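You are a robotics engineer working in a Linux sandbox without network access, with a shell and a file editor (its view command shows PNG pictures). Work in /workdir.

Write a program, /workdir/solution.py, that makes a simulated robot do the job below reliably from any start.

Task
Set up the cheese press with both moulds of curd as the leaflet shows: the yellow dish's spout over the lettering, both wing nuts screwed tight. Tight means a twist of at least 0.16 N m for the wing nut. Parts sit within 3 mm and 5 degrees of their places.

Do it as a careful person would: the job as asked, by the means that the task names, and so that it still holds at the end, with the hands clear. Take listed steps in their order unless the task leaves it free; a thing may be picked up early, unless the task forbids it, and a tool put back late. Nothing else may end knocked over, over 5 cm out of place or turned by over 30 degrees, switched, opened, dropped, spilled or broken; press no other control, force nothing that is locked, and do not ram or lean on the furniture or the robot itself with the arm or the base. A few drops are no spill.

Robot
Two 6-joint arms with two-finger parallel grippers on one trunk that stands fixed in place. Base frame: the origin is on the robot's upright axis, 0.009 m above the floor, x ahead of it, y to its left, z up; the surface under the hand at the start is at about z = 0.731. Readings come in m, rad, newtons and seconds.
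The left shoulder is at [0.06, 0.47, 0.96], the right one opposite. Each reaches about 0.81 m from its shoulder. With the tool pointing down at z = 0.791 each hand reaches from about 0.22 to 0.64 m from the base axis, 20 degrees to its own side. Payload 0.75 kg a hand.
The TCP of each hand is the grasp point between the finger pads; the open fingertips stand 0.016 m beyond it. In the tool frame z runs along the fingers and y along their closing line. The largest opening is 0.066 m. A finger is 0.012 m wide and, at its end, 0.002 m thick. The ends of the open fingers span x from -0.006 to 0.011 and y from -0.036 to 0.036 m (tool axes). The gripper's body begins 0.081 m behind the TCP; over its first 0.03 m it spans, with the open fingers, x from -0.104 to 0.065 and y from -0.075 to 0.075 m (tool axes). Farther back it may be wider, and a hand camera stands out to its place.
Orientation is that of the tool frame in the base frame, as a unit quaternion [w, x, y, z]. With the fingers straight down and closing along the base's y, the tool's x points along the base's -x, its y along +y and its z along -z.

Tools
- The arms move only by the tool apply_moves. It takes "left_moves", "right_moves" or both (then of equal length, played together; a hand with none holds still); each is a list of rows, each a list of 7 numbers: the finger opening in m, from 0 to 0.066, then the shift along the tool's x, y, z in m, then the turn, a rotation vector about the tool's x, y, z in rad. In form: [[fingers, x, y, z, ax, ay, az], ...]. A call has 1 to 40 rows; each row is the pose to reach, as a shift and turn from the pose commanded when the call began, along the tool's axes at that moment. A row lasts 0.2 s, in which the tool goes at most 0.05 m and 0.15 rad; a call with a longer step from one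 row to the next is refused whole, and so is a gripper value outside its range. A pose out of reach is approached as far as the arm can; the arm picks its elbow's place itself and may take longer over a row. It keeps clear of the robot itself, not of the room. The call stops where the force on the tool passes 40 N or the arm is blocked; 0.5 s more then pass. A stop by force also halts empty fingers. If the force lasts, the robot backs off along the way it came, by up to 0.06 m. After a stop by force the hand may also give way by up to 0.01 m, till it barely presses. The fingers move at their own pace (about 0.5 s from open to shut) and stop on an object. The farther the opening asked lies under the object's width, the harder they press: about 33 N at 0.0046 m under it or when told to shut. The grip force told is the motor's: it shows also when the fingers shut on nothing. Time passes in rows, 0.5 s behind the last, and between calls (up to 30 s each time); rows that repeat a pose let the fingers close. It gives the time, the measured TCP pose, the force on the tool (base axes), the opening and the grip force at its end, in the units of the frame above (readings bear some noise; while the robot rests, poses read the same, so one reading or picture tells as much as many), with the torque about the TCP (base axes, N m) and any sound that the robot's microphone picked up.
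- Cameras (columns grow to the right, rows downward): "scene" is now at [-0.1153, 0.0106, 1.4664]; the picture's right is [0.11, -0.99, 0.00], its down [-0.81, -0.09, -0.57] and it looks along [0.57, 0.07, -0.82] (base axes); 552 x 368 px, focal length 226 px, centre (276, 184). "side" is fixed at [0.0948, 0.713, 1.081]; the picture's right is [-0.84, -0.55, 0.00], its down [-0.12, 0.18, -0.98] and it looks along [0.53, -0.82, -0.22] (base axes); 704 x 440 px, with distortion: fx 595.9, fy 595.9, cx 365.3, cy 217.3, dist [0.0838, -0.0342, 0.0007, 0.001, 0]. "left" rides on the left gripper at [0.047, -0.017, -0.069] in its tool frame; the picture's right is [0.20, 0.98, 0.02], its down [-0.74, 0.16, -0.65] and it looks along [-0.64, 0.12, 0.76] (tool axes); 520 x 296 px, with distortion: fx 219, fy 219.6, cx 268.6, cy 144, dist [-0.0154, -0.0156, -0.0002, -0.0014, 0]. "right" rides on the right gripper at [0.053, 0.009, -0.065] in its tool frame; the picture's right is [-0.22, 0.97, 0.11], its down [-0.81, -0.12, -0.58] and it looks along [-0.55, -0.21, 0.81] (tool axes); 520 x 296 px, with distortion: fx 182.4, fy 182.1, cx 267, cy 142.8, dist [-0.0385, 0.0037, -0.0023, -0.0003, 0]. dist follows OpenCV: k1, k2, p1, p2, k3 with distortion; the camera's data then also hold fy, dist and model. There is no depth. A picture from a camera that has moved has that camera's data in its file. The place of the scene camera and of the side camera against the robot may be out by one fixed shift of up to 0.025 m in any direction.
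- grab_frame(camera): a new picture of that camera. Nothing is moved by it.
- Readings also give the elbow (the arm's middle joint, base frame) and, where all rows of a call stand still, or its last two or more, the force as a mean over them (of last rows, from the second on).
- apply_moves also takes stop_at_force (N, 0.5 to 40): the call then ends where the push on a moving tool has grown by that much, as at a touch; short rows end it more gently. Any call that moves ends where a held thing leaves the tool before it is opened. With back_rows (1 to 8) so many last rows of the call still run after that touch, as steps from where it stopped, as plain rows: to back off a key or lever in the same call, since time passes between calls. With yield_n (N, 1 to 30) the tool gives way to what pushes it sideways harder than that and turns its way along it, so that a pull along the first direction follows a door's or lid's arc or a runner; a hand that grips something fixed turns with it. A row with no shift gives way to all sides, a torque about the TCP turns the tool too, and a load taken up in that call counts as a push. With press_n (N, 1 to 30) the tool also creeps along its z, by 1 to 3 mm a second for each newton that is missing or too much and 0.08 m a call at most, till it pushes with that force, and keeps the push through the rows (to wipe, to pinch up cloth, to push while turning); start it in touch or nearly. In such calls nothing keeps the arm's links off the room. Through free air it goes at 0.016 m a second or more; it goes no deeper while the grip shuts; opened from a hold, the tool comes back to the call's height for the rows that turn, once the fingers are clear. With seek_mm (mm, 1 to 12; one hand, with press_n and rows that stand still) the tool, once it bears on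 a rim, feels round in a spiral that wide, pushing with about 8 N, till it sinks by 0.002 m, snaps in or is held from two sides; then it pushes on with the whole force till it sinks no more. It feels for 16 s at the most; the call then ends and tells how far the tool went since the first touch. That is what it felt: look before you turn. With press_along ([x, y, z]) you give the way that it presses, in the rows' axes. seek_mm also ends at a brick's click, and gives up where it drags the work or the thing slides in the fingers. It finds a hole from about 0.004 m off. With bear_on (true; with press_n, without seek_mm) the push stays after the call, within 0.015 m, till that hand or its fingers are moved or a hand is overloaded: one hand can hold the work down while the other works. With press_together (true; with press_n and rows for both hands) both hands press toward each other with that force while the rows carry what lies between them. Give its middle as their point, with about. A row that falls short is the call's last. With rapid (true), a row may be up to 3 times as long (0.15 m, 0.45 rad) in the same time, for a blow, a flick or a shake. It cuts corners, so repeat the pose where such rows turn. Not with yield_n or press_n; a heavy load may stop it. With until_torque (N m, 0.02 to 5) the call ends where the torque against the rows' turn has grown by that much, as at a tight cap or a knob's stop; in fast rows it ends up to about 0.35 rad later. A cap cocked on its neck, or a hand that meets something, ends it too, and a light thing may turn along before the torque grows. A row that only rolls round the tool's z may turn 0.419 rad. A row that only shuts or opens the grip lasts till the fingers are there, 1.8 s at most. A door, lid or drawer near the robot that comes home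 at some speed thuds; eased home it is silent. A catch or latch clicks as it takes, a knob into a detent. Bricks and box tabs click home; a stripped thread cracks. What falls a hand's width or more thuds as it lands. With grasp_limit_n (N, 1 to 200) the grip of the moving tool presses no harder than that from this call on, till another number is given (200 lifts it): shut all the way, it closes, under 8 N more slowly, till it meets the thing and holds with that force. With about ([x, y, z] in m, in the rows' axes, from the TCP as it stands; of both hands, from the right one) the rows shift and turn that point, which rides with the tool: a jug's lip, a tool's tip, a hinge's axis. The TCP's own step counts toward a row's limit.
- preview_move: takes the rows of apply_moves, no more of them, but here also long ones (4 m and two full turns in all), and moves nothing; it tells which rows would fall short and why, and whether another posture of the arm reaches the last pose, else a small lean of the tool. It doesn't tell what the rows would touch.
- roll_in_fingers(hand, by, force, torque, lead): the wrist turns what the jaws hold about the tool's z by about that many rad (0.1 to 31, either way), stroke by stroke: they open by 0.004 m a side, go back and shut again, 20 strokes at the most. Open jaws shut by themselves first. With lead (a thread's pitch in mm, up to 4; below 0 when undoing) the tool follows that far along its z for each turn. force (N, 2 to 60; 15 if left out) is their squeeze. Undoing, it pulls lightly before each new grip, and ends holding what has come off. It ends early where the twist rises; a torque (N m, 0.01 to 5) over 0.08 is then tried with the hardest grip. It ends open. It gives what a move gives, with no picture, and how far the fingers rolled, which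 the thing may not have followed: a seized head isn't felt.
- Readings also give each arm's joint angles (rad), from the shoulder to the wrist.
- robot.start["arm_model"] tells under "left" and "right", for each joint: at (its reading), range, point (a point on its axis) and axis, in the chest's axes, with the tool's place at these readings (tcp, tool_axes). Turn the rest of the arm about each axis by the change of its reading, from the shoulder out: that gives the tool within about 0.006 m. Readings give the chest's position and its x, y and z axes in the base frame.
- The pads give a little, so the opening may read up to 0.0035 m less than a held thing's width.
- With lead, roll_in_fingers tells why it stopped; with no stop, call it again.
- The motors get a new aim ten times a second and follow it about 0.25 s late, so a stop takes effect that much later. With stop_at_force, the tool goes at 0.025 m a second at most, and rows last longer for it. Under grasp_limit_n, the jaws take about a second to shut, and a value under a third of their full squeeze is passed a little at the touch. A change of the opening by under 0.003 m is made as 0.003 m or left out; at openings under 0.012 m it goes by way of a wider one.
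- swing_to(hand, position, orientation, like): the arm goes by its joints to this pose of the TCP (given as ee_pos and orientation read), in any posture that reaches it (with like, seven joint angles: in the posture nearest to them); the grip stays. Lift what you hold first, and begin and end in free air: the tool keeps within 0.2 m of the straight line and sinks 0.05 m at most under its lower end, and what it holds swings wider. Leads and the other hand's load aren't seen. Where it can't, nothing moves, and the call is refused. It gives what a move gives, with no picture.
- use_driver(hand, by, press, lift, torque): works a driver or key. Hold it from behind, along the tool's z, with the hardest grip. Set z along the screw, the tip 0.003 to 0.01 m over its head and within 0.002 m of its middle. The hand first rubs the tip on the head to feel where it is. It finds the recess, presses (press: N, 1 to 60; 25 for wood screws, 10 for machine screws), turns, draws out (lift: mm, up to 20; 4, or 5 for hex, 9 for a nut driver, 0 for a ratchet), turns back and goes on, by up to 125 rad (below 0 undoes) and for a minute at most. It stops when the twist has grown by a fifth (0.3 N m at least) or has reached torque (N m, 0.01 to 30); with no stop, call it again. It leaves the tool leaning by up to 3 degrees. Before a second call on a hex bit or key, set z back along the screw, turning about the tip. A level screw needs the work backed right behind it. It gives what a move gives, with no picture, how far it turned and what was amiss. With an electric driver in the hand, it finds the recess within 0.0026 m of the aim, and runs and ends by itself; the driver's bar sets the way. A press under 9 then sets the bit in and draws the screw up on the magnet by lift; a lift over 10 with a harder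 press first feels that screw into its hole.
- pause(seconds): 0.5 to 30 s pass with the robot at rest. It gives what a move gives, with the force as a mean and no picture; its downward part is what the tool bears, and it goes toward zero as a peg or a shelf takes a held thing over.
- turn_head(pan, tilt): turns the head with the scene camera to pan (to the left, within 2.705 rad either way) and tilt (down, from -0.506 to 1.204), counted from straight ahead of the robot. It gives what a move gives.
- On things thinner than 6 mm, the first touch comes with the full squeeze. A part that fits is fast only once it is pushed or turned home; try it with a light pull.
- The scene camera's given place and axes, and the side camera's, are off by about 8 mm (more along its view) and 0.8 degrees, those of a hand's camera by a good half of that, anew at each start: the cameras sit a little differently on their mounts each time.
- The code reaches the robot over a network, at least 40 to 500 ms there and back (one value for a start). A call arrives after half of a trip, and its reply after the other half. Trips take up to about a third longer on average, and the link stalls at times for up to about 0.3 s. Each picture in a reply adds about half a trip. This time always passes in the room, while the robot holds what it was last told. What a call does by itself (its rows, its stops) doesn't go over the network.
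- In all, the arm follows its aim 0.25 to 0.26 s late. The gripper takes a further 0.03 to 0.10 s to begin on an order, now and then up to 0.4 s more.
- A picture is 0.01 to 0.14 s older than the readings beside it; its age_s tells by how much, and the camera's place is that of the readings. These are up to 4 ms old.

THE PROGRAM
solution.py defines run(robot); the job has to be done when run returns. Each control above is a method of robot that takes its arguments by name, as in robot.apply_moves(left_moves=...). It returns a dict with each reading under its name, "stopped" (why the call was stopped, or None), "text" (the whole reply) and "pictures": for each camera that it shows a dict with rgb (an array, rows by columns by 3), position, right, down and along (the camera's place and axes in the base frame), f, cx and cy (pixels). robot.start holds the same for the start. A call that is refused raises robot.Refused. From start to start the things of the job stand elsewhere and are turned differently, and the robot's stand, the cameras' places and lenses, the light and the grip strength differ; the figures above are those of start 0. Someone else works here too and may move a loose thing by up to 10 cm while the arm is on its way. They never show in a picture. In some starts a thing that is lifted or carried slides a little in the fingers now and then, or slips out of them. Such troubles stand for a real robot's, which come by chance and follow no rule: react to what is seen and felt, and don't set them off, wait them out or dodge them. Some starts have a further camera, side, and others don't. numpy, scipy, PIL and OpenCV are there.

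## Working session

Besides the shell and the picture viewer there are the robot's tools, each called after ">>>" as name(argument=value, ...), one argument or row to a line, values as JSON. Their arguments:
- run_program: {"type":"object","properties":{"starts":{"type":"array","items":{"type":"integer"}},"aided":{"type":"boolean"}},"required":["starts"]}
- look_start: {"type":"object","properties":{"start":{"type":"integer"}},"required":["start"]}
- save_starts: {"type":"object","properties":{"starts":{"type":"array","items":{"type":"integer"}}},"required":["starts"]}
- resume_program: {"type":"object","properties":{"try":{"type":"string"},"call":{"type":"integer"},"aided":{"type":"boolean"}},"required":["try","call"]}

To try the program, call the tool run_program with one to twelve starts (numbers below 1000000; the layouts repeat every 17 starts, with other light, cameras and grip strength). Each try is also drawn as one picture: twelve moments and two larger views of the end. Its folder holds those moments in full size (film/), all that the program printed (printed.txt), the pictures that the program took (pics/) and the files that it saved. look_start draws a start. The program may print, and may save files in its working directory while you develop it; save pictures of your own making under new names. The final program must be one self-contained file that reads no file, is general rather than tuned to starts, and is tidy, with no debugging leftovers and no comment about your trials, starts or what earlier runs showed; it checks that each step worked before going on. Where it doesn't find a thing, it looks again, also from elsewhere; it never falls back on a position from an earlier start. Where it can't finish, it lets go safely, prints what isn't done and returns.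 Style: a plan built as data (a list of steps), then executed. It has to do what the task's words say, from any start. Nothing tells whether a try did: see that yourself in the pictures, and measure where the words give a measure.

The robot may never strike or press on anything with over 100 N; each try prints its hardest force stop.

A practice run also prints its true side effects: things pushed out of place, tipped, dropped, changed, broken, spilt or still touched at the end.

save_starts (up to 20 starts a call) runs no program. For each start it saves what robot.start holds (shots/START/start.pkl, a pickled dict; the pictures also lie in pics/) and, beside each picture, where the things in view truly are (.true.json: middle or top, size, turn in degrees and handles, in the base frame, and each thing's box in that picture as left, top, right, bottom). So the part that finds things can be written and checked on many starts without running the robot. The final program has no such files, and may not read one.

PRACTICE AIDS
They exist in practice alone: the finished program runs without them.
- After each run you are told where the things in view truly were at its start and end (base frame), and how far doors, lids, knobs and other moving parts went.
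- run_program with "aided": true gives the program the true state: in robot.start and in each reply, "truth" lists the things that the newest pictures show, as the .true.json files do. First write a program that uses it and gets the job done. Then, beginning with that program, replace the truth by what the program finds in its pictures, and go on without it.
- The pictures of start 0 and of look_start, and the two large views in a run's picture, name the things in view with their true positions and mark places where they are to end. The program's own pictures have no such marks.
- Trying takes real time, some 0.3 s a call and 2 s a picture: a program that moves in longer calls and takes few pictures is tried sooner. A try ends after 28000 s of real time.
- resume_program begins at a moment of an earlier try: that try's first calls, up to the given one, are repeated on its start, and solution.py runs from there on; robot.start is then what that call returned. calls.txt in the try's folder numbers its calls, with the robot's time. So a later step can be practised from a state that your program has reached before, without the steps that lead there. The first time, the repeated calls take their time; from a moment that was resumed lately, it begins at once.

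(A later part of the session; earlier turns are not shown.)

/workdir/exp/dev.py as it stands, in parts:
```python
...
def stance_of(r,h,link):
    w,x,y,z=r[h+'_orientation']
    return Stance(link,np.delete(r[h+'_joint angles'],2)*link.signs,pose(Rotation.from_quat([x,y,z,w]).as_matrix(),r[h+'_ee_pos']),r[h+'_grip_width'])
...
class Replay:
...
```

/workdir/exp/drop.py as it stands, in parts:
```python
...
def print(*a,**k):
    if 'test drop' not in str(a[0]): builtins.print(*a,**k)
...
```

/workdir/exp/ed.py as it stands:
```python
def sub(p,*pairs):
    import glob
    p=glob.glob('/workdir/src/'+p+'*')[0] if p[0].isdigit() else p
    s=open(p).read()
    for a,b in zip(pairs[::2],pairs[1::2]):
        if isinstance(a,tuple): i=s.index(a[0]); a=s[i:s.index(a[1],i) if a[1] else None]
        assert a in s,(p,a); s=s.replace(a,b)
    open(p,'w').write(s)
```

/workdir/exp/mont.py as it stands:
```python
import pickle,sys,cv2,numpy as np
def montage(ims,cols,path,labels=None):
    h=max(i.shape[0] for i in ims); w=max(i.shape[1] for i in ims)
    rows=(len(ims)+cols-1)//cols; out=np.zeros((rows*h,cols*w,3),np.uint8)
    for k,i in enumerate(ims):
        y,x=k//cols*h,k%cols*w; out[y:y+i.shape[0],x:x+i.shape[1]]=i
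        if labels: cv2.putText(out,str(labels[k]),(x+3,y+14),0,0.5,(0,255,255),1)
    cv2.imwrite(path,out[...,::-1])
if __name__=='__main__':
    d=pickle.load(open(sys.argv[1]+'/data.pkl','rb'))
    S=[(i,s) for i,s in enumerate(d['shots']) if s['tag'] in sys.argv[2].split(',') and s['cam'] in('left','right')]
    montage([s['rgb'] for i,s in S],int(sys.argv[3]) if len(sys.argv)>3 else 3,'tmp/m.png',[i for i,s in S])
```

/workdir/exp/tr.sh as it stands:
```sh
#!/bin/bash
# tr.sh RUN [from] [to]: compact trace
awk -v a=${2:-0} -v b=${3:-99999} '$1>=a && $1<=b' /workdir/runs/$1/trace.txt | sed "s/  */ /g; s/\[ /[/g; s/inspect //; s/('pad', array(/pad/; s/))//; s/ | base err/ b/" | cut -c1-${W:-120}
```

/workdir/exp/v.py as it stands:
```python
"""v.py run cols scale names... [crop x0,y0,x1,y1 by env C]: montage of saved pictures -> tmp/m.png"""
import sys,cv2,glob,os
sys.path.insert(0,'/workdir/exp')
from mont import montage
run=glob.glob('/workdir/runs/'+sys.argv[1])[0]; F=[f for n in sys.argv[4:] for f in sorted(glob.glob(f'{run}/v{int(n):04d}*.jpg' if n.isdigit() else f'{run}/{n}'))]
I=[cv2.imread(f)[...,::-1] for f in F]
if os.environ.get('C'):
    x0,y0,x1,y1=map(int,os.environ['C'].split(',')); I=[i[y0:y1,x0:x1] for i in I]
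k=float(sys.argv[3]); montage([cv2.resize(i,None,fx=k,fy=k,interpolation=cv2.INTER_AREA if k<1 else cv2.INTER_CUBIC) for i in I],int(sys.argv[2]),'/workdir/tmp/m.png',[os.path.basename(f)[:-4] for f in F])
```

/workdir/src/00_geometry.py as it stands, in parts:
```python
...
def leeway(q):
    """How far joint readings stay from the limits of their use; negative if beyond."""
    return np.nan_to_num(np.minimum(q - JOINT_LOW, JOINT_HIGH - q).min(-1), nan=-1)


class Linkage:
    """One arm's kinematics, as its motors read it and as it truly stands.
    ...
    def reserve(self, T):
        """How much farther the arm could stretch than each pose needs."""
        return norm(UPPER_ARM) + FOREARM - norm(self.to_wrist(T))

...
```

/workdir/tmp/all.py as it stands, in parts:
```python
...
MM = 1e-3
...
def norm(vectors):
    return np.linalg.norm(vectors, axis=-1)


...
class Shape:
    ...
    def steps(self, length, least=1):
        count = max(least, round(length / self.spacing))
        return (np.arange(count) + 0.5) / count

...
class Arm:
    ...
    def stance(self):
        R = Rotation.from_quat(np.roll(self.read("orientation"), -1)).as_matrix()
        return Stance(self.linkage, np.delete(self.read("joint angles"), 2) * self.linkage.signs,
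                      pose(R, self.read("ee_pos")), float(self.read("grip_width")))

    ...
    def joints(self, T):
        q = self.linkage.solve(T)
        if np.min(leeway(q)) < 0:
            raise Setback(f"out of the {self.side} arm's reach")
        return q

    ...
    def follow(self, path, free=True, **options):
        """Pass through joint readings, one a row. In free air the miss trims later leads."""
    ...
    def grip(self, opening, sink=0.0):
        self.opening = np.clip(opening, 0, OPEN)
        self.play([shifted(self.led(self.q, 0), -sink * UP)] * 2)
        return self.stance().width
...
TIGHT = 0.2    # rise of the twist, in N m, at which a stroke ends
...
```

```bash
cd /workdir && cat src/45_planning.py
```

```text
# ------------------------------------------------------------------- planning

# Where the pads may pinch each kind: x, y, z, turn of the tool, width, and a cost.
PINCHES = {
    "dish": [(x, y, z, turn + flip, 3, cost) for flip in (0, 180) for x, y, z, turn, cost in [
        (0, 40.6, 14, 0, 0), (-83, 0, 16, 90, 2.5), (83, 0, 16, 90, 2.5),
        *product((-30, 30), (-40.6, 40.6), [15], [0], [1])]],
    "mould": [(0, 0, 53, 0, 58, 0)],
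    "follower": [(0, 0, 33, 0, 25, 0)],
    "beam": [(x, 0, 9, 0, 32, abs(x) / 12) for x in (0, -20, 20, -40, 40, -80, 80, -116, 116)],
    "nut": [(0, 0, 4, 0, 19, 0), (0, 0, 15, 90, 50, 3)],
}
MAKESHIFT_PINCHES = {
    "dish": [(x, y, 15, turn, 3, 3) for x, y, turn in product((-60, 60), (-40.6, 40.6), (0, 180))],
    "mould": [(0, 0, 35, 0, 58, 1), (0, 0, 18, 0, 58, 3)],
    "follower": [(0, 0, 43, 0, 25, 2), (0, 0, 7, 0, 51.4, 4)],
    "beam": [],
    "nut": [(18, 0, 16, turn, 3, 3) for turn in (0, 180)],
}
SYMMETRIES = {kind: np.array([pose(rz(angle * DEG)) for angle in range(0, 360, step)])
              for kind, step in dict(dish=360, mould=10, follower=10, beam=180, nut=180).items()}
LEVERS = np.array([0.65, 0.65, 0.45, 0.22, 0.25, 0.1])    # farthest travel per radian of each joint
ABOVE_FINGERS = 14 * DEG    # how far over its middle a hand's picture is free of the fingers
HOVER, RESERVE = 0.04, 0.02
NEVER = 1e3


@dataclass(eq=False)
class Grasp:
    """A way to hold a part: the tool's pose in the part's axes."""

    T: np.ndarray
    width: float
    cost: float = 0.0

    @property
    def opening(self):
        return min(OPEN, self.width + 0.013)

    @property
    def firm(self):
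        """Whether it is good for more than a short, low shift."""
        return self.cost < 8


def grasps(part, makeshift):
    """Ways to hold a part; unless a makeshift will do, only those with which it can stand."""
    found, pinches, most = [], PINCHES[part.kind], 67.5
    cants = (0, -10, 10, -16, 16, -21, 21) if part.kind == "beam" else (0,)
    if makeshift:
        pinches, most, cants = pinches + MAKESHIFT_PINCHES[part.kind], 157.5, {*cants, -16, 16}
    for (*point, turn, width, cost), lean, cant in product(
            pinches, np.arange(-most, most + 1, 7.5), cants):
        R = rz(turn * DEG) @ rx(cant * DEG) @ ry(lean * DEG) @ FINGERS_DOWN
        grasp = Grasp(pose(R, np.array(point) * MM * part.gauge.scale - R @ PAD),
                      width * MM * part.gauge.scale, cost * (1 + abs(cant) / 25) + abs(cant / 12) ** 3)
        hand = carried(grasp.T, hand_balls(grasp.opening))
        rise = max(0, 0.5 * MM - (hand[:, 2] - hand[:, 3]).min())
        if rise < 6 * MM:
            grasp.T = shifted(grasp.T, rise * UP)
        elif not makeshift:
            continue
        body = carried(part.T @ grasp.T, GRIPPER_BALLS)
        if (part.distance(body[:, :3]) - body[:, 3]).min() > 2 * MM:
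            found.append(grasp)
    return found


def cramp(q):
    """A cost that grows as joint readings near their limits."""
    room = leeway(q)
    cost = (np.maximum(0.4 - room, 0) / 0.2) ** 2 + (np.maximum(0.12 - room, 0) / 0.03) ** 2
    return np.where(room > 0.03, cost, NEVER)


@dataclass
class Transfer:
    """One arm takes a part with the tool at a pose, maybe only to set it down on the way."""

    arm: Arm
    grasp: Grasp
    tool: np.ndarray
    cost: float
    stopover: np.ndarray = None
    head_on: bool = False

    @property
    def lead(self):
        """The direction from which the hand comes: along the fingers, or from above."""
        _, closing, along = self.tool[:3, :3].T
        return -along if self.head_on else unit(UP - closing[2] * closing)


class Planner:
    """Chooses grasps, resting places, viewpoints and routes that the arms can manage."""

    def __init__(self, scene, arms):
        self.scene, self.arms = scene, arms
        self.tried = []    # transfers that have not got the present step done

    def other(self, arm):
        return self.arms[arm is self.arms[0]]

    def strain(self, arm, tools, rise):
        """How awkward tool poses are for an arm, which must also reach a little above them."""
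        raised = tools + pose(None, max(rise, 0.02) * UP) - np.eye(4)
        lean = np.arccos(np.clip(-tools[..., 2, 2], -1, 1))
        low = (tools[..., 2, :3] @ GRIPPER_BALLS[:, :3].T - GRIPPER_BALLS[:, 3]).min(-1)
        barred = (tools[..., 2, 3] + low < self.scene.table) | (np.abs(tools[..., 2, 1]) > 0.55)
        return ((lean / 0.7) ** 2 + NEVER * barred
                + np.maximum(cramp(arm.linkage.solve(tools)), cramp(arm.linkage.solve(raised))))

    def crowding(self, arm, tool, grasp, part, rise):
        """A cost that grows as the open hand, on its way down, comes near other things."""
        hand = carried(tool, hand_balls(grasp.opening))
        balls = np.r_[hand, hand + (0, 0, rise / 2, 0), hand + (0, 0, rise, 0),
                      link_balls(arm.linkage, arm.linkage.solve(tool))]
        gap = self.scene.gaps(balls, part, 0.014).min()
        graze = max(2 * MM - gap, -MM - self.scene.heights(hand).min())
        return ((0.014 - gap) / 0.007) ** 2 + 10 * (graze > 0) if graze < 4 * MM else NEVER

    def hold(self, arm, grasp, part, poses, rise=HOVER, reserve=0.0):
        """The easiest way to have a grasp on the part at one of these poses: cost and tool.

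        The arm should be able to stretch farther by the reserve, in case the part shifts.
        """
        tools = (np.array(poses)[:, None] @ SYMMETRIES[part.kind] @ grasp.T).reshape(-1, 4, 4)
        lack = np.clip(reserve - arm.linkage.reserve(tools), 0, reserve)
        strains = self.strain(arm, tools, rise) + lack / (1.5 * MM)
        best = NEVER, None
        for index in np.argsort(strains):
            if strains[index] >= best[0]:
                break
            cost = strains[index] + self.crowding(arm, tools[index], grasp, part, rise)
            if cost < best[0]:
                best = cost, tools[index]
        return best

    def dislike(self, arm, grasp):
        return grasp.cost + 0.8 * sum(
            move.arm is arm and (np.abs(twist(move.grasp.T, grasp.T)) < spread(0.015, 0.2)).all()
            for move in self.tried)

    def holds(self, ways, part, poses, rise, reserve=0.0):
        found = {way: self.hold(*way, part, poses, rise, reserve) for way in ways}
        return {way: (self.dislike(*way) + cost, tool) for way, (cost, tool) in found.items()
                if cost < NEVER}

    def transfer(self, part, goals, rise):
        """The next move of a part: to one of its goals, or to a place for a better grasp."""
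        for makeshift in (False, True)[int(part.toppled):]:
            ways = list(product(self.arms, grasps(part, makeshift)))
            picks = self.holds(ways, part, [part.T], 0 if makeshift else HOVER)
            places = self.holds([way for way in ways if way[1].firm], part, goals, rise, RESERVE)
            options = [Transfer(*way, tool, cost + places[way][0])
                       for way, (cost, tool) in picks.items() if way in places]
            if picks and places and min((option.cost for option in options), default=NEVER) > 7:
                options += islice(self.relays(part, picks, places), 20)
            if options:
                best = min(options, key=lambda option: option.cost)
                self.tried.append(replace(best, head_on=makeshift))
                return self.tried[-1]
        self.scene.lose(part)
        raise Setback(f"no arm can get at the {part.kind}")

    def resting_places(self, part):
        """Free, level places in front of the robot where the part can stand, or lie if toppled."""
        scene, places = self.scene, []
        rests = [pose(rz(angle * DEG)) for angle in range(0, 360 // len(SYMMETRIES[part.kind]), 20)]
        if part.toppled:
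            turn, height, _ = TOPPLED[part.kind][0]
            rests += [pose(rz(angle * DEG) @ rx(turn * DEG), UP * height * MM * scene.gauge.scale)
                      for angle in range(0, 360, 30)]
        front = scene.board.spot(0, -BOARD[1], 0)[0] - 0.13
        spots = [shifted(rest, (x, y, 0)) for x, y, rest in product(
            np.arange(max(front, 0.29), 0.63, 0.025), np.arange(-0.4, 0.41, 0.04), rests)]
        if part.kind == "beam":
            spots += [pose(rz(heading(part.T) + turn * DEG), part.at * (1, 1, 0) + (x, y, 0))
                      for x, y, turn in product(np.arange(-0.08, 0.001, 0.01),
                                                np.arange(-0.14, 0.141, 0.02), (-12, -6, 0, 6, 12))]
        for spot in spots:
            shadow = part.posed(spot).world(part.shape.points[::3])
            floor = scene.floor(shadow)
            if np.ptp(floor) < 3 * MM and shadow[:, 0].min() > PLATFORM[0] + 0.04:
                if scene.gaps(np.c_[shadow[:, :2], floor + 0.015, 0 * floor], part).min() > 0.02:
                    places.append(shifted(spot, floor.max() * UP))
        return np.array(places).reshape(-1, 4, 4)

    def relays(self, part, picks, places):
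        spots = self.resting_places(part)
        variants = spots[:, None] @ SYMMETRIES[part.kind]

        def ranked(holds):
            ways = sorted(holds, key=lambda way: holds[way][0])[:1440 // variants.shape[1]]
            return ways, np.array([
                holds[arm, grasp][0] + self.strain(arm, variants @ grasp.T, HOVER).min(1)
                for arm, grasp in ways])

        def easiest(holds, ways, costs, spot):
            tried = [(way, *self.hold(*way, part, [spot]))
                     for way in (ways[index] for index in np.argsort(costs)[:4])]
            return min(((way[1].cost + holds[way][0] + cost, way) for way, cost, _ in tried),
                       key=lambda entry: entry[0])

        (takers, taking), (setters, setting) = ranked(picks), ranked(places)
        peril = norm(spots[:, :3, 3] - part.at) * (0 if takers[0][1].firm else 100)
        for index in np.argsort(taking.min(0) + setting.min(0) + peril)[:600]:
            first, way = easiest(picks, takers, taking[:, index], spots[index])
            second, _ = easiest(places, setters, setting[:, index], spots[index])
            if first + second < NEVER:
                yield Transfer(*way, picks[way][1], first + second + peril[index] + 5, spots[index])

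    def clearance(self, arm):
        """A function that tells how far the arm and its load stay from all else."""
        hand, other = hand_balls(max(arm.opening, arm.stance().width)), self.other(arm).balls()
        if arm.load:
            rim = apply(arm.hold, arm.load.shape.points[::2] * self.scene.gauge.scale)
            hand = np.r_[hand, np.insert(rim, 3, 0, axis=1)]

        def gap(q):
            balls = np.r_[carried(arm.linkage.true_pose(q), hand), link_balls(arm.linkage, q)]
            apart = cdist(balls[:, :3], other[:, :3]) - balls[:, 3:] - other[:, 3]
            return min(self.scene.gaps(balls, arm.load).min(), self.scene.heights(balls).min(),
                       apart.min() - 0.02)

        return gap

    def way_out(self, arm):
        """The direction in which to lift the load: up, or on a slant if something overhangs."""
        gap = self.clearance(arm)
        least = min(0, gap(arm.q)) - 2 * MM

        def trouble(way):
            path = arm.linkage.solve(np.array(line(arm.T, shifted(arm.T, HOVER * way), 0.005, 1)))
            scraping = sum(max(0, least - gap(q)) if leeway(q) > -0.05 else 0.2 * MM for q in path)
            return scraping - 0.004 * way[2]

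        return min([UP, *(rz(azimuth * DEG) @ ry(slant * DEG) @ UP
                          for slant, azimuth in product((40, 70), range(0, 360, 30)))], key=trouble)

    def route(self, arm, goal):
        """Joint readings to pass through on a short and clear way to the goal."""
        gap, start, risks = self.clearance(arm), arm.q, {}
        least = min(0.009, gap(start), gap(goal)) - 3 * MM

        def detours(q):
            T = arm.linkage.true_pose(q)
            outward = rz(arm.linkage.bearing(T[:3, 3]))[:, 0]
            found = np.r_[
                arm.linkage.solve(np.array([
                    shifted(T, up * UP - back * outward)
                    for up, back in product((0.05, 0.1, 0.16, 0.23), (0, 0.07, 0.16))])),
                q - np.outer((0.2, 0.4), (0, 1, 0, 0, 0, 0))]
            return [q, *found[leeway(found) > min(0.03, leeway(q) - 0.01)]]

        def length(path):
            return norm(np.diff(path, axis=0) * LEVERS).sum()

        def risk(*leg):
            key = np.array(leg).tobytes()
            if key not in risks:
                risks[key] = 0
                samples = np.linspace(*leg, int(length(leg) / 0.015) + 1)
                for q in np.r_[samples[4::5], samples]:
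                    room = gap(q)
                    if room < least:
                        risks[key] = NEVER
                        break
                    risks[key] += 0.3 * max(0, 1 - room / 0.03) ** 2
            return risks[key]

        best, chosen = NEVER, None
        for path in sorted(([start, *vias, goal] for vias in product(detours(start), detours(goal))),
                           key=length):
            cost = length(path)
            for index in (0, 2, 1):
                cost += risk(*path[index:index + 2]) if cost < best else 0
            if cost < best:
                best, chosen = cost, path
        if chosen is None:
            raise Setback(f"no clear way for the {arm.side} arm")
        return chosen

    def viewpoint(self, arm, target, distances, cost):
        """Joint readings for a look at a point; cost tells how poor a pose of the camera is."""
        cameras = np.array([
            pose(rz(azimuth * DEG) @ rx(-(90 + dip) * DEG) @ rz(roll * DEG), target)
            @ pose(rx(-ABOVE_FINGERS), -distance * UP) for azimuth, dip, roll, distance
            in product(range(0, 360, 20), (22, 38, 55), (-70, -35, 0, 35, 70), distances)])
        cameras = cameras[(cameras @ inv(arm.linkage.mount))[:, 0, 3] > PLATFORM[0]]
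        q, gap = arm.linkage.solve(cameras @ inv(arm.linkage.mount)), self.clearance(arm)
        efforts = 0.3 * cramp(q) + 0.5 * norm((q - arm.q) * LEVERS)
        found = {}
        for index in np.argsort(efforts + 20 * norm(cameras[:, :3, 3] - target)):
            if len(found) < 90 and leeway(q[index]) > 0.1 and gap(q[index]) > 0.022:
                found[index] = efforts[index] + cost(cameras[index])
        if not found:
            raise Setback(f"the {arm.side} arm finds no place to look from")
        return q[min(found, key=found.get)]
```

```bash
cd /workdir/exp && cat dev.py | head -60; grep -l "passed its limit" ../runs/0[34]*/log.txt | while read f; do echo $f; grep "passed its limit" $f | sed -e 's/(the readings are from after the stop); the commanded pose is now the measured one//' | cut -c1-260; done
```

```text
"""offline helpers: load src into this namespace"""
import glob,pickle,time,sys,os
sys.path.insert(0,'/workdir/exp')
from mont import montage
exec(compile(''.join(open(f).read() for f in sorted(glob.glob('/workdir/src/*.py'))),'/workdir/tmp/all.py','exec'))
open('/workdir/tmp/all.py','w').write(''.join(open(f).read() for f in sorted(glob.glob('/workdir/src/*.py'))))
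np.set_printoptions(precision=2,suppress=True,linewidth=170,legacy='1.25')
NAMES={'whey dish':'dish','filled curd mould':'mould','wooden follower':'follower','press beam':'beam','wing nut':'nut','cheese press base':'base','press parts board':'board'}
MID=dict(dish=(0,-14.75,12),mould=(0,0,35),follower=(0,0,25),beam=(0,0,10),nut=(0,0,12),base=(0,0,87),board=(0,0,-2))
def draw(view,parts,z=1,gam=0.8,mask=True):
    im=(255*(view.image/255)**gam).astype(np.uint8)
    if mask: im[view.clear==0]=im[view.clear==0]*0.7+(0,0,70)
    im=cv2.resize(im,None,fx=z,fy=z,interpolation=cv2.INTER_CUBIC)
    for p in parts:
        L,uv,t,w=view.outline(p,parts)
        for u,tt in zip(uv,t):
            a=((u+.5)*z-.5)*16; cv2.line(im,tuple((a-tt*10).astype(int).tolist()),tuple((a+tt*10).astype(int).tolist()),(0,255,255),1,cv2.LINE_AA,4)
    return im
def stance_of(r,h,link):
    w,x,y,z=r[h+'_orientation']
    return Stance(link,np.delete(r[h+'_joint angles'],2)*link.signs,pose(Rotation.from_quat([x,y,z,w]).as_matrix(),r[h+'_ee_pos']),r[h+'_grip_width'])
def truth_parts(T):
    """T: list of truth dicts (may repeat) -> Parts"""
    out=[];seen=[]
    b=[t for t in T if t['name']=='press parts board']; g=Gauge(b[0]['size'][0]/.9 if b else .96)
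    for t in T:
        if t['name'] not in NAMES: continue
        k=NAMES[t['name']]; c=np.array(t['centre'])
        if any(k==a and norm(c-d)<.01 for a,d in seen): continue
        seen.append((k,c)); R=rz(t['yaw']*DEG); p=Part(k,pose(R,c-R@np.array(MID[k])*MM*g.scale),g); p.t=t; out.append(p)
    return out
exec(open('/workdir/exp/harness.py').read().split('def draw')[0])
np.set_printoptions(precision=2)
class Replay:
    class Refused(Exception): pass
    def __init__(s,run):
        s.dir=glob.glob('/workdir/runs/'+run)[0]; f=open(s.dir+'/tape.pkl','rb'); s.tape={}
        while True:
            try: n,r=pickle.load(f); s.tape[n]=r
            except EOFError: break
        s.n=s.n0=min(s.tape); s.start=s.tape[s.n]
        files=sorted((f for f in glob.glob(s.dir+'/pics/*.png') if not os.path.basename(f).startswith('000_')),key=lambda f:int(os.path.basename(f).split('_')[0]))
        shots=[n for n in sorted(s.tape) if n>s.n0 and s.tape[n]['pictures']]; s.files=dict(zip(shots,files[-len(shots):]))
    def reply(s,n):
        r=s.tape[n]
        return dict(r,pictures={c:dict(p,rgb=cv2.imread(s.files[n])[...,::-1]) for c,p in r['pictures'].items()}) if n in s.files else r
    def __getattr__(s,name):
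        if name.startswith("__"): raise AttributeError(name)
        def f(**k): s.n+=1; return s.reply(s.n)
        return f
def restore(run,n):
    global REC; REC=Replay(run); REC.n=n; return Unpick(open(f'{REC.dir}/state{n}.pkl','rb')).load()
def views_at(H,ns):
    """hand views taken at these call numbers of the restored run"""
    E=getattr(H,'eyes',H); out=[]
    for n in ns:
        [E.machine.readings.update(REC.tape[k]) for k in sorted(REC.tape) if k<n]; REC.n=n-1; cam=list(REC.tape[n]['pictures'])[0]; E.machine.robot=REC
        out.append(E.view([a for a in E.arms if a.side==cam][0]))
    return out
../runs/033_start40/log.txt
106 apply_moves left {'left_moves': 2} 239.4 stopped in row 2 (left hand): the force on the tool passed its limit at 40 N  [0.4122, 0.237, 0.7827] [1.0, -0.8, 4.9] [-0.17, -0.17, -0.1] 0.0 0.0 ['stops so far: 1, the hardest at 40 N', 'stopped in row 2 (left ha
../runs/034_start40/log.txt
461 apply_moves right {'right_moves': 32} 1255.2 stopped in row 32 (right hand): the force on the tool passed its limit at 43 N  [0.515, -0.0372, 0.923] [-0.1, -1.4, -0.7] [0.13, -0.08, 0.16] 0.023 33.4 ['stops so far: 1, the hardest at 43 N', 'stopped in row 
../runs/036_start59/log.txt
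82 apply_moves left {'left_moves': 17} 151.7 stopped in row 7 (left hand): the force on the tool passed its limit at 40 N  [0.4584, -0.0928, 0.8455] [-8.9, 8.4, -1.9] [-0.17, -0.13, 0.14] 0.0036 33.1 ['stops so far: 1, the hardest at 40 N', 'stopped in row 7 (
../runs/036_start60/log.txt
1336 apply_moves right {'right_moves': 10} 3967.2 stopped in row 4 (right hand): the force on the tool passed its limit at 40 N  [0.4873, -0.0619, 0.9248] [-1.6, -3.3, -8.7] [0.31, -0.26, 0.02] 0.0304 33.1 ['stops so far: 1, the hardest at 40 N', 'stopped in r
1339 apply_moves right {'right_moves': 19} 3972.1 stopped in row 4 (right hand): the force on the tool passed its limit at 40 N  [0.4846, -0.0641, 0.9511] [-0.6, -1.1, -12.9] [0.37, -0.05, 0.03] 0.0303 32.7 ['stops so far: 2, the hardest at 40 N', 'stopped in 
1342 apply_moves right {'right_moves': 21} 3976.9 stopped in row 3 (right hand): the force on the tool passed its limit at 40 N  [0.4813, -0.0662, 0.9724] [-0.7, -0.2, -11.3] [0.12, 0.2, 0.02] 0.0303 32.7 ['stops so far: 3, the hardest at 40 N', 'stopped in ro
1344 apply_moves right {'right_moves': 5} 3979.1 stopped in row 4 (right hand): the force on the tool passed its limit at 40 N  [0.4793, -0.0676, 0.9319] [0.4, -0.7, -10.0] [0.09, 0.18, 0.06] 0.0303 33.6 ['stops so far: 4, the hardest at 40 N', 'stopped in row
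../runs/042_start76/log.txt
78 apply_moves right {'right_moves': 40} 126.0 stopped in row 3 (right hand): the force on the tool passed its limit at 40 N  [0.3778, 0.1534, 0.8053] [-2.6, -2.9, -0.1] [-0.01, -0.05, -0.04] 0.0036 26.2 ['stops so far: 1, the hardest at 40 N', 'stopped in row
82 apply_moves right {'right_moves': 40} 132.4 stopped in row 4 (right hand): the force on the tool passed its limit at 40 N  [0.3786, 0.1553, 0.853] [-4.1, -6.0, -1.0] [0.07, -0.09, -0.04] 0.0036 26.2 ['stops so far: 2, the hardest at 40 N', 'stopped in row 4
```

```bash
cd /workdir/exp && sed -n 95,228p ../src/00_geometry.py; cat > f1.py <<'EOF'
from dev import *
for run,h,ns in (('036_start59','left',[82]),('036_start60','right',[1336,1339,1342,1344]),('042_start76','right',[78,82]),('034_start40','right',[461])):
    R=Replay(run); L=Linkage(h)
    for n in ns:
        for k in (n-1,n):
            S=stance_of(R.tape[k],h,L); print(run,k,S.q,'leeway %.2f'%leeway(S.q),'reserve %.1f'%(L.reserve(S.T)*1e3),R.tape[k][h+'_force'],R.tape[k]['text'][:0])
        print('   ',[l for l in R.tape[n]['text'].split('\n') if 'stop' in l][-1])
EOF
python f1.py
```

```text
    return pose(rot(change[3:]) @ T[:3, :3], T[:3, 3] + change[:3])


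def line(start, end, shift, turn):
    """Even steps from one pose to another, none longer than this shift and turn."""
    change = twist(start, end)
    count = int(max(norm(change[:3]) / shift, norm(change[3:]) / turn)) + 1
    return [twisted(start, change * (index + 1) / count) for index in range(count)]


def heading(T):
    return np.arctan2(T[1, 0], T[0, 0])


def tilt(T):
    return np.arccos(np.clip(T[2, 2], -1, 1))


def righted(T):
    """The rotation of a pose after the least turn that stands its z upright."""
    return rot(unit(np.cross(T[:3, 2], UP)) * tilt(T)) @ T[:3, :3]


# ---------------------------------------------------------------- kinematics

SIDES = {"left": 1.0, "right": -1.0}
UPPER_ARM = np.array([0.06, 0.0, 0.3])
FOREARM, HAND = 0.3, 0.1998
JOINT_LOW = np.array([-2.0, -1.0, 0.33, -2.4, 0.18, -3.0])
JOINT_HIGH = np.array([2.0, 1.25, 2.8, 2.4, 2.17, 3.0])
FINGERS_DOWN = ry(np.pi)
OPEN = 0.066


def leeway(q):
    """How far joint readings stay from the limits of their use; negative if beyond."""
    return np.nan_to_num(np.minimum(q - JOINT_LOW, JOINT_HIGH - q).min(-1), nan=-1)


class Linkage:
    """One arm's kinematics, as its motors read it and as it truly stands.

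    The errors are six joint offsets, the shift (3) and tilt (2) of the shoulder,
    and the shift (3) and turn (3) of the fingers against the wrist.
    """

    SPREAD = np.r_[0.02, 0.008, 0.012, 0.05, 0.03, 0.05, [0.002] * 3, [0.004] * 2,
                   [0.001] * 3, [0.006] * 3]
    size = len(SPREAD)

    def __init__(self, side):
        self.shoulder = np.array([0.06, 0.47 * SIDES[side], 0.96])
        self.signs = np.array([-SIDES[side], 1, 1, -SIDES[side], 1, -SIDES[side]])
        self.errors = np.zeros(self.size)

    def nudge(self, change):
        self.errors = self.errors + change

    def chain(self, q):
        """Joint axes, a point on each of them, and the tool's pose."""
        waist = rz(q[0])
        elbow = self.shoulder + waist @ ry(q[1]) @ UPPER_ARM
        forearm = waist @ ry(q[1] + q[2]) @ rz(q[3])
        wrist = elbow + FOREARM * forearm[:, 2]
        tool = forearm @ ry(q[4]) @ rz(q[5])
        axes = np.array([UP, waist[:, 1], waist[:, 1], forearm[:, 2], forearm[:, 1], tool[:, 2]])
        points = np.array([self.shoulder, self.shoulder, elbow, wrist, wrist, wrist])
        return axes, points, pose(tool, wrist + HAND * tool[:, 2])

    def read_pose(self, q):
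        return self.chain(q)[2]

    def seat(self):
        leaning = turned(np.eye(4), rot([*self.errors[9:11], 0]), self.shoulder)
        return shifted(leaning, self.errors[6:9])

    def flange(self):
        return pose(rot(self.errors[14:]), self.errors[11:14])

    def true_pose(self, q, reading=None):
        """The tool's pose; the pose reading, if given, refines the coarser joint readings."""
        T = self.seat() @ self.read_pose(q + self.errors[:6])
        if reading is not None:
            T = T @ inv(self.read_pose(q)) @ reading
        return T @ self.flange()

    def sensitivity(self, q, point):
        """How a frame that rides on the tool at this point moves with each error."""
        axes, points, tool = self.chain(q + self.errors[:6])

        def turns(axes, pivots):
            return np.c_[np.cross(axes, point - pivots), axes]

        def slides(axes):
            return np.c_[axes, 0 * axes]

        return np.vstack([turns(axes, points), slides(np.eye(3)),
                          turns(np.eye(3)[:2], self.shoulder), slides(tool[:3, :3].T),
                          turns(tool[:3, :3].T, tool[:3, 3])]).T

    def to_wrist(self, T):
        return T[..., :3, 3] - HAND * T[..., :3, 2] - self.shoulder

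    def reserve(self, T):
        """How much farther the arm could stretch than each pose needs."""
        return norm(UPPER_ARM) + FOREARM - norm(self.to_wrist(T))

    def solve(self, T):
        """Joint readings that truly put the tool at each pose; NaN where none reach it."""
        T = inv(self.seat()) @ T @ inv(self.flange())
        x, y, z = self.to_wrist(T).T
        reach, upper = np.sqrt(x * x + y * y + z * z), norm(UPPER_ARM)
        cosine = (reach ** 2 - upper ** 2 - FOREARM ** 2) / (2 * upper * FOREARM)
        elbow = np.arccos(np.where(np.abs(cosine) < 1, cosine, np.nan))
        pitch = np.arccos(z / reach) - np.arcsin(FOREARM * np.sin(elbow) / reach)
        waist, bend = np.arctan2(y, x), np.arctan2(UPPER_ARM[0], UPPER_ARM[2])
        ahead, left, up = (T[..., row, :3].T for row in range(3))
        ahead, left = (np.cos(waist) * ahead + np.sin(waist) * left,
                       np.cos(waist) * left - np.sin(waist) * ahead)
        ahead, up = (np.cos(pitch + elbow) * ahead - np.sin(pitch + elbow) * up,
                     np.cos(pitch + elbow) * up + np.sin(pitch + elbow) * ahead)
        q = [waist, pitch - bend, elbow + bend, np.arctan2(left[2], ahead[2]),
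             np.arccos(np.clip(up[2], -1, 1)), np.arctan2(up[1], -up[0])]
        return np.array(q).T - self.errors[:6]

    def bearing(self, point):
        return np.arctan2(point[1] - self.shoulder[1], point[0] - self.shoulder[0])

    def reaching(self, point, lean=0.0, roll=0.0, aside=0.0):
        """Tool pose at a point, leaning outward and aside, and rolled about itself."""
        return pose(rz(self.bearing(point)) @ ry(-lean) @ rx(aside) @ rz(roll) @ FINGERS_DOWN,
                    point)


036_start59 81 [-0.84  1.17  0.31 -0.47  1.16  0.88] leeway -0.02 reserve 1.1 [1.8, -1.8, -3.0] 
036_start59 82 [-0.83  1.17  0.46 -0.49  1.08  0.93] leeway 0.08 reserve 5.3 [-8.9, 8.4, -1.9] 
    stopped in row 7 (left hand): the force on the tool passed its limit at 40 N (the readings are from after the stop); the commanded pose is now the measured oneTraceback (most recent call last):
  File "/workdir/exp/f1.py", line 6, in <module>
    S=stance_of(R.tape[k],h,L); print(run,k,S.q,'leeway %.2f'%leeway(S.q),'reserve %.1f'%(L.reserve(S.T)*1e3),R.tape[k][h+'_force'],R.tape[k]['text'][:0])
  File "/workdir/exp/dev.py", line 20, in stance_of
    w,x,y,z=r[h+'_orientation']
            ~^^^^^^^^^^^^^^^^^^
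KeyError: 'right_orientation'
```

```bash
cd /workdir/exp && cat > f1.py <<'EOF'
from dev import *
for run,h,ns in (('036_start59','left',[82]),('036_start60','right',[1336,1339,1342,1344]),('042_start76','right',[78,82]),('034_start40','right',[461])):
    R=Replay(run); L=Linkage(h)
    for n in ns:
        k0=max(k for k in R.tape if k<n and h+'_orientation' in R.tape[k])
        for k in (k0,n):
            S=stance_of(R.tape[k],h,L); print(run,k,S.q,'leeway %.2f'%leeway(S.q),'reserve %.1f'%(L.reserve(S.T)*1e3),R.tape[k][h+'_force'])
EOF
python f1.py
```

```text
036_start59 81 [-0.84  1.17  0.31 -0.47  1.16  0.88] leeway -0.02 reserve 1.1 [1.8, -1.8, -3.0]
036_start59 82 [-0.83  1.17  0.46 -0.49  1.08  0.93] leeway 0.08 reserve 5.3 [-8.9, 8.4, -1.9]
036_start60 1334 [ 0.75  0.79  0.77  0.04  1.39 -0.94] leeway 0.44 reserve 24.5 [-17.5, -16.4, -19.3]
036_start60 1336 [ 0.75  0.81  0.78  0.04  1.39 -0.94] leeway 0.44 reserve 25.8 [-1.6, -3.3, -8.7]
036_start60 1338 [ 0.75  0.81  0.64  0.04  1.52 -0.93] leeway 0.31 reserve 15.6 [-19.4, -17.9, -20.0]
036_start60 1339 [ 0.75  0.83  0.65  0.04  1.53 -0.93] leeway 0.32 reserve 15.2 [-0.6, -1.1, -12.9]
036_start60 1341 [ 0.75  0.9   0.37  0.05  1.74 -0.92] leeway 0.04 reserve 2.1 [-14.5, -12.7, -18.8]
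036_start60 1342 [ 0.75  0.92  0.4   0.05  1.73 -0.92] leeway 0.07 reserve 3.0 [-0.7, -0.2, -11.3]
036_start60 1343 [ 0.75  0.93  0.37  0.05  1.75 -0.92] leeway 0.04 reserve 2.6 [-14.8, -12.4, -18.0]
036_start60 1344 [ 0.75  0.94  0.48  0.05  1.68 -0.93] leeway 0.15 reserve 6.6 [0.4, -0.7, -10.0]
042_start76 76 [1.04 1.05 0.89 0.45 0.51 2.53] leeway 0.20 reserve 36.9 [1.4, 3.0, -9.6]
042_start76 78 [1.04 1.04 0.91 0.46 0.5  2.53] leeway 0.21 reserve 38.2 [-2.6, -2.9, -0.1]
042_start76 81 [1.04 0.99 0.89 0.4  0.58 2.6 ] leeway 0.26 reserve 35.7 [2.5, 4.5, -9.2]
042_start76 82 [1.04 0.97 0.88 0.39 0.59 2.61] leeway 0.28 reserve 35.5 [-4.1, -6.0, -1.0]
034_start40 460 [ 0.93  0.7   1.16 -0.75  0.89  1.21] leeway 0.55 reserve 69.2 [-3.3, -3.1, 30.3]
034_start40 461 [ 0.93  0.7   1.17 -0.78  0.86  1.23] leeway 0.55 reserve 70.4 [-0.1, -1.4, -0.7]
```

```bash
cd /workdir/exp && python v.py 042_start76 2 0.7 67 77 88 95; ls ../runs/042_start76/film; sed -n 1,5p ../runs/042_start76/printed.txt; sed -n 75,90p ../runs/042_start76/calls.txt | cut -c1-700
```

```text
00_0s.png
01_45s.png
02_147s.png
03_224s.png
04_323s.png
05_484s.png
06_559s.png
07_649s.png
08_785s.png
09_950s.png
10_1233s.png
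11_1516s.png
Could not put the dish on the base, spout over the lettering: the right arm was stopped: stopped in row 3 (right hand): the force on the tool passed its limit at 40 N (the readings are from after the stop); the commanded pose is now the measured one.
Could not put the dish on the base, spout over the lettering: the dish does not sit right.
Could not put a wing nut on the right stud: the right arm was stopped: stopped in row 6 (right hand): the held thing left the tool; the commanded pose is now the measured one.
undone []
75 121.8 s apply_moves
76 124.1 s apply_moves
77 124.1 s grab_frame
78 126.0 s apply_moves
79 126.8 s swing_to
80 127.7 s apply_moves
81 129.7 s apply_moves
82 132.4 s apply_moves
83 133.2 s swing_to
84 134.2 s apply_moves
85 136.1 s apply_moves
86 146.5 s apply_moves
87 148.3 s apply_moves
88 148.4 s grab_frame
89 151.7 s apply_moves
90 152.7 s apply_moves
```

View /workdir/tmp/m.png

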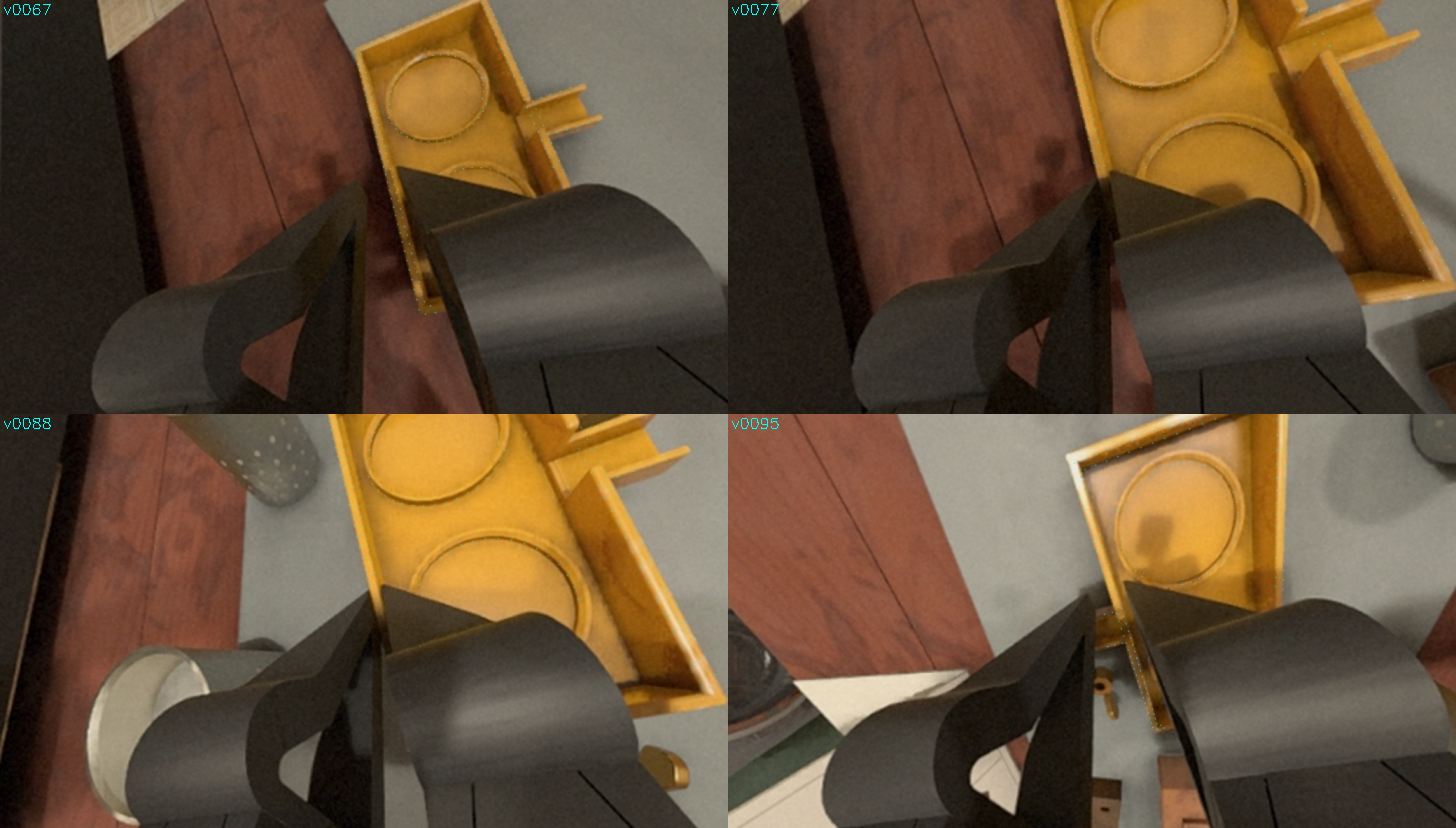

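```bash
cd /workdir/exp && python - <<'EOF'
from ed import sub
sub('65','''        return self.arm.grip(0) > MM
''','''        with suppress(Stopped):    # the pads may slip off as they shut
            return self.arm.grip(0) > MM
        return False
''','''        """Make one stroke, easing the press back to its place; tell if the twist stopped it."""
''','''        """Make one stroke, easing the press back to its place.

        Tell whether the twist has ended the stroke or pried the fingers open.
        """
''','''        try:
            arm.follow(arm.joints(np.array(tools)), free=False, until_torque=TIGHT)
            resisted = False
''','''        width = arm.stance().width
        try:
            arm.follow(arm.joints(np.array(tools)), free=False, until_torque=TIGHT)
            resisted = arm.stance().width > width + 2.5 * MM
''','''whether the twist ended it''','''whether its twist was felt''')
sub('40','''            rows = 10 * max(norm(steps[:, :3]).max() / 0.028, norm(steps[:, 3:]).max() / 0.11)
''','''            rows = 10 * max(norm(steps[:, :3]).max() / 0.028, norm(steps[:, 3:]).max() / 0.11)
            rows = max(rows, np.abs(end - start)[:3].max() / 0.08)
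''')
EOF
W=170 ./tr.sh 042_start79 325 452; echo; W=170 ./tr.sh 042_start71 335 400; echo;  W=170 ./tr.sh 042_start73 165 275
```

```text
327 nut 0.56 [-108.5 -0.1 178.1] -14.2 err [0. -2.7 1.2] tilt 1.2/8 b [-0.6 -2.7 0.8]
330 nut 0.64 [-111.8 -0.1 171.8] -15.9 err [0.4 -3.1 0.9] tilt 0.4/13 b [-0.5 -2.8 0.6]
334 nut 0.64 [-108.2 -0.7 167.4] -16.4 err [-0.1 -3.8 1.3] tilt 1.2/0 b [-0.5 -3.2 1.2]
334 #### put a wing nut on the right stud clock 574.5 cpu 98 real 933
335 == transfer nut right pad [0. 0. 3.8] lean 0 cant 0 cost 0.5 
338 locate nut 0.78 err [-2. -3.5 1.3] tilt 0.1/0 w 31.6 
341 locate nut 0.73 err [-2.1 -4.1 2.3] tilt 0.1/0 w 31.6 
346 locate nut 0.66 err [-1.7 -5.1 2.6] tilt 2.7/0 w 17.8 pad[0.5, -0.1, 3.3]
348 locate nut 0.53 err [-1.1 -5.7 4.9] tilt 1.3/3 w 17.8 pad[0.9, -0.9, 2.1]
353 nut 0.5 [108.2 0.7 188.2] 16.8 err [-0.6 -6.4 4.6] tilt 0.7/3 b [-0.7 -2.7 0.2]
353 locate nut 0.5 err [-0.6 -6.2 4.4] tilt 0.7/3 w 17.8 pad[0.5, -0.8, 2.6]
353 nut 0.49 [108.2 0.9 187.8] 16.8 err [-0.6 -6.3 4.4] tilt 0.7/3 b [-0.8 -2.6 0.2]
356 nut 0.52 [108.3 0.9 179.7] 17.0 err [-1.1 -4.8 3.9] tilt 0.4/2 b [-0.6 -2.4 0. ]
359 nut 0.18 [107.9 1.8 172.4] 22.2 err [1.5 -13.5 4.5] tilt 8.8/48 b [-0.4 -2.5 -0.3]
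359 locate nut 0.34 err [4.9 -14.7 1.8] tilt 11.9/48 w 17.8 pad[5. , 2.3, 8.3]
359 nut 0.33 [109.2 6. 168.6] 27.9 err [5. -12.6 0.7] tilt 15.7/48 b [-0.5 -2.5 -0.3]
363 nut 0.16 [106. 7.1 169.3] 29.8 err [4.5 -9.4 1.3] tilt 19.0/47 b [-0.4 -2.3 0.3]
363 nut 0.19 [105.6 -0. 168.6] 35.6 err [0.8 -11.2 1.2] tilt 2.5/47 b [-0.4 -2.3 0.3]
363 locate nut 0.27 err [-2.5 -4.5 0.7] tilt 25.8/47 w 31.9 
363 SETBACK Setback('the nut does not sit right') ['fit:2083', 'insert:2058', 'check_seat:2068']
363 #### put a wing nut on the right stud clock 625.9 cpu 105 real 996
366 == transfer nut right pad [0. 0. 5.1] lean 4 cant -3 cost 1.2 
368 locate nut 0.21 err [-5.4 -4.7 0.4] tilt 25.8/47 w 31.9 
368 LOST nut [486.1 -258.7 905.4]
368 SETBACK Setback('the nut is no longer where it was') ['fit:2081', 'pick:1954']
368 #### put a wing nut on the right stud clock 647.4 cpu 107 real 1011
381 SEARCH nut 5 [(185, 85, 0.24)] [([0.486, -0.25, 0.915], -78.0, 47)]
387 SEARCH nut 8 [(205, 21, 0.29)] [([0.486, -0.25, 0.915], -78.0, 47)]
436 SEARCH nut 5 [(197, 60, 0.19)] [([0.486, -0.25, 0.915], -78.0, 47)]
443 SEARCH nut 8 [(202, 14, 0.32)] [([0.486, -0.25, 0.915], -78.0, 47)]
443 FOUND nut [426.4 -142.5 753.5] 14 press [-14.1 -73.4 9.3]
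443 == transfer nut right pad [0. 0. 14.3] lean 21 cant -1 cost 8.7 
446 locate nut 0.61 err [-48.9 100.8 -161.5] tilt 14.0/47 w 60.8 
446 SETBACK Setback('the nut has shifted') ['fit:2081', 'pick:1956']
447 #### put a wing nut on the right stud clock 931.6 cpu 180 real 1266
449 LOST nut [439.8 -149.2 742.4]
449 SETBACK Setback('no arm can get at the nut') ['fit:2080', 'transfer:1561']
449 #### put a wing nut on the right stud clock 939.9 cpu 186 real 1277

340 nut 0.67 [108.8 0.6 189. ] -13.6 err [-2.8 -2.3 3.6] tilt 6.4/18 b [-1.7 -1.9 0.5]
344 nut 0.59 [107.6 -0.2 179.1] -13.5 err [-1.8 -2.8 4.6] tilt 0.8/11 b [-1.4 -2.9 0.6]
347 nut 0.23 [102.4 2.2 174. ] -18.9 err [-3.2 -9.3 7.4] tilt 2.2/48 b [-1.2 -2.6 0.6]
347 locate nut 0.31 err [-5.3 -6.8 6.5] tilt 0.9/48 w 16.8 pad[4. , 4.1, 2.7]
347 nut 0.26 [100.9 0.4 173.6] -28.9 err [-5.1 -8.1 7.2] tilt 1.4/48 b [-1.3 -2.6 0.7]
350 nut 0.14 [102.2 -2.5 177.5] -26.2 err [-8.2 -15.7 14.6] tilt 4.9/23 b [-2. -1.6 0.7]
350 locate nut 0.3 err [-13.7 -15.8 15.6] tilt 9.5/23 w 6.8 pad[-3.4, 10.1, 0.8]
350 nut 0.28 [101.4 -9.9 179.2] -32.6 err [-13.9 -15.7 16.1] tilt 10.1/23 b [-2. -1.7 0.7]
355 nut 0.18 [105.2 -2.8 182.9] -37.3 err [-16.8 -15.7 17.2] tilt 4.3/22 b [-1.5 -1.7 0.7]
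355 locate nut 0.31 err [-18. -10.8 11.8] tilt 15.8/22 w 3.0 pad[-3.6, 14.2, 4.2]
355 nut 0.33 [102.8 -5.6 178.2] -38.0 err [-17.7 -10.4 12.2] tilt 15.2/22 b [-1.3 -1.8 0.6]
358 nut 0.09 [107.7 0.2 180.3] -36.1 err [-19. -12.1 8.2] tilt 3.1/17 b [-1.7 -2. 0.5]
358 locate nut 0.2 err [-13. -6.2 2.5] tilt 27.5/17 w 3.0 pad[3.4, 12.9, 6.4]
358 SETBACK Setback('cannot see the nut in the fingers') ['fit:2083', 'insert:2050', 'enter:2025', 'watch:1987', 'check_hold:1980']
365 locate nut 0.34 err [-15.8 9.8 7. ] tilt 3.0/18 w 3.0 pad[-1.7, 12. , 4.9]
368 #### put a wing nut on the right stud clock 810.9 cpu 129 real 1170
370 == transfer nut right pad [0. 0. 4.7] lean 14 cant -1 cost 0.8 
372 locate nut 0.11 err [-15.1 9.1 6.2] tilt 1.7/0 w 31.0 
372 LOST nut [443.9 -236.6 759.8]
372 SETBACK Setback('the nut is no longer where it was') ['fit:2081', 'pick:1954']
372 #### put a wing nut on the right stud clock 828.6 cpu 131 real 1183
384 SEARCH nut 5 [(4, 2, 0.49)] [([0.461, -0.251, 0.765], 160.0, 0)]
390 SEARCH nut 8 [(3, 1, 0.69)] [([0.461, -0.251, 0.765], 160.0, 0)]
390 FOUND nut [457.9 -252.9 765. ] 0 press [283.8 -50.6 10.9]
390 == transfer nut right pad [0. 0. 5.5] lean 30 cant -0 cost 1.7 
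392 locate nut 0.68 err [-2.7 -1.8 0.2] tilt 0.1/0 w 31.0 
394 locate nut 0.73 err [-2.7 -2.1 0.5] tilt 0.2/0 w 31.0 
398 locate nut 0.77 err [-2.7 -2.3 2.9] tilt 1.6/0 w 17.8 pad[0.8, 0. , 4.3]

165 mould 0.77 [-44.7 4. 51.3] 30.3 err [1.5 -4.8 0.1] tilt 0.6/1 b [0.9 -5.4 -0.4]
168 mould 0.77 [-43.8 5.4 52. ] 30.6 err [1. -4.7 -0.4] tilt 1.0/1 b [1.3 -4.5 -0.6]
171 mould 0.78 [-43.9 3.9 57.9] 30.3 err [1. -5. 0.3] tilt 0.3/0 b [0.7 -5.7 -0.5]
176 mould 0.76 [-44.1 3.8 51.5] 30.1 err [1.4 -5.4 0.2] tilt 0.6/1 b [1.3 -4.5 -0.4]
181 mould 0.75 [-44.6 3.6 51. ] 30.8 err [1.7 -4.9 -0.4] tilt 0.4/0 b [1.5 -4.6 -0.7]
186 mould 0.77 [-47. 2.8 44.3] 31.5 err [0.7 -4.4 0.4] tilt 0.5/1 b [1. -5.1 -0.5]
189 mould 0.74 [-45.7 5.5 44.3] 32.4 err [1.1 -4.4 -0. ] tilt 0.3/0 b [1.3 -4.8 -0.9]
192 mould 0.73 [-46.3 4.3 46.5] 32.4 err [1.1 -5.3 -0.7] tilt 0.5/1 b [1.1 -5.3 -0.6]
197 mould 0.72 [-46.7 4.8 44.3] 32.4 err [0.6 -4.7 0. ] tilt 0.2/1 b [0.6 -5. -0.8]
202 mould 0.74 [-46.7 4.5 44.3] 32.4 err [1.2 -4.5 -0.7] tilt 0.4/1 b [0.7 -5. -0.6]
207 mould 0.72 [-46.6 4.5 45.9] 32.2 err [0.6 -4.9 -0.2] tilt 0.5/1 b [0.6 -5.1 -0.5]
210 mould 0.77 [-44.2 6. 44.5] 32.5 err [1.2 -4.8 -0.8] tilt 1.0/1 b [0.9 -5.5 -0.7]
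213 mould 0.76 [-43.6 5.4 56.5] 33.2 err [1. -5. -0.7] tilt 1.0/1 b [0.5 -5.2 -1.1]
218 mould 0.74 [-47.5 3.6 45.9] 33.6 err [1.4 -5.1 -0.3] tilt 0.8/1 b [0.7 -5.4 -0.7]
223 mould 0.73 [-44.9 6.2 51.4] 33.3 err [0.8 -4.7 0. ] tilt 0.1/0 b [0.8 -4.6 -0.6]
228 mould 0.74 [-47.1 4.5 45. ] 33.1 err [1. -4.5 -0.1] tilt 0.2/1 b [0.8 -5.3 -0.6]
231 mould 0.75 [-44.9 6.9 44.3] 33.9 err [1.8 -5. 0.3] tilt 0.7/0 b [1.5 -5.3 -0.5]
234 mould 0.73 [-43.9 6. 54.8] 33.3 err [0.6 -5.4 -0.8] tilt 0.6/0 b [0.9 -4.7 -0.6]
239 mould 0.75 [-44.7 6.1 51.4] 33.6 err [1. -5.3 -0.1] tilt 0.5/0 b [0.8 -5.3 -0.7]
244 mould 0.74 [-46.2 4.5 46.6] 33.4 err [1.3 -5.3 -0.7] tilt 0.6/1 b [0.2 -5.4 -0.7]
249 mould 0.75 [-46.3 5.2 46.8] 33.3 err [1.5 -5.1 -0.5] tilt 0.3/1 b [1.2 -5.3 -0.7]
252 mould 0.74 [-45. 7.2 44.2] 33.8 err [1. -4.7 0.1] tilt 0.6/1 b [1.2 -5.1 -0.6]
253 SETBACK Setback('the mould does not go in') ['fit:2083', 'insert:2054']
258 locate mould 0.76 err [5.6 -5.5 1.4] tilt 1.0/1 w 54.2 pad[-0.9, -0.1, 52.4]
261 #### stand the left mould in the dish clock 448.9 cpu 72 real 937
263 == transfer mould left pad [0. 0. 50.2] lean 37 cant -0 cost 6.2 
265 locate mould 0.65 err [5.1 -5.1 0.1] tilt 0.3/0 w 66.0 
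269 locate mould 0.65 err [5.6 -5.2 0.2] tilt 0.2/0 w 66.0 
273 locate mould 0.69 err [6.1 -4.3 -1.6] tilt 2.0/0 w 53.7 pad[-0.8, 1.3, 53. ]
275 locate mould 0.75 err [1. -5.1 -0.5] tilt 2.6/2 w 53.7 pad[-0.1, 0.2, 51.1]
```

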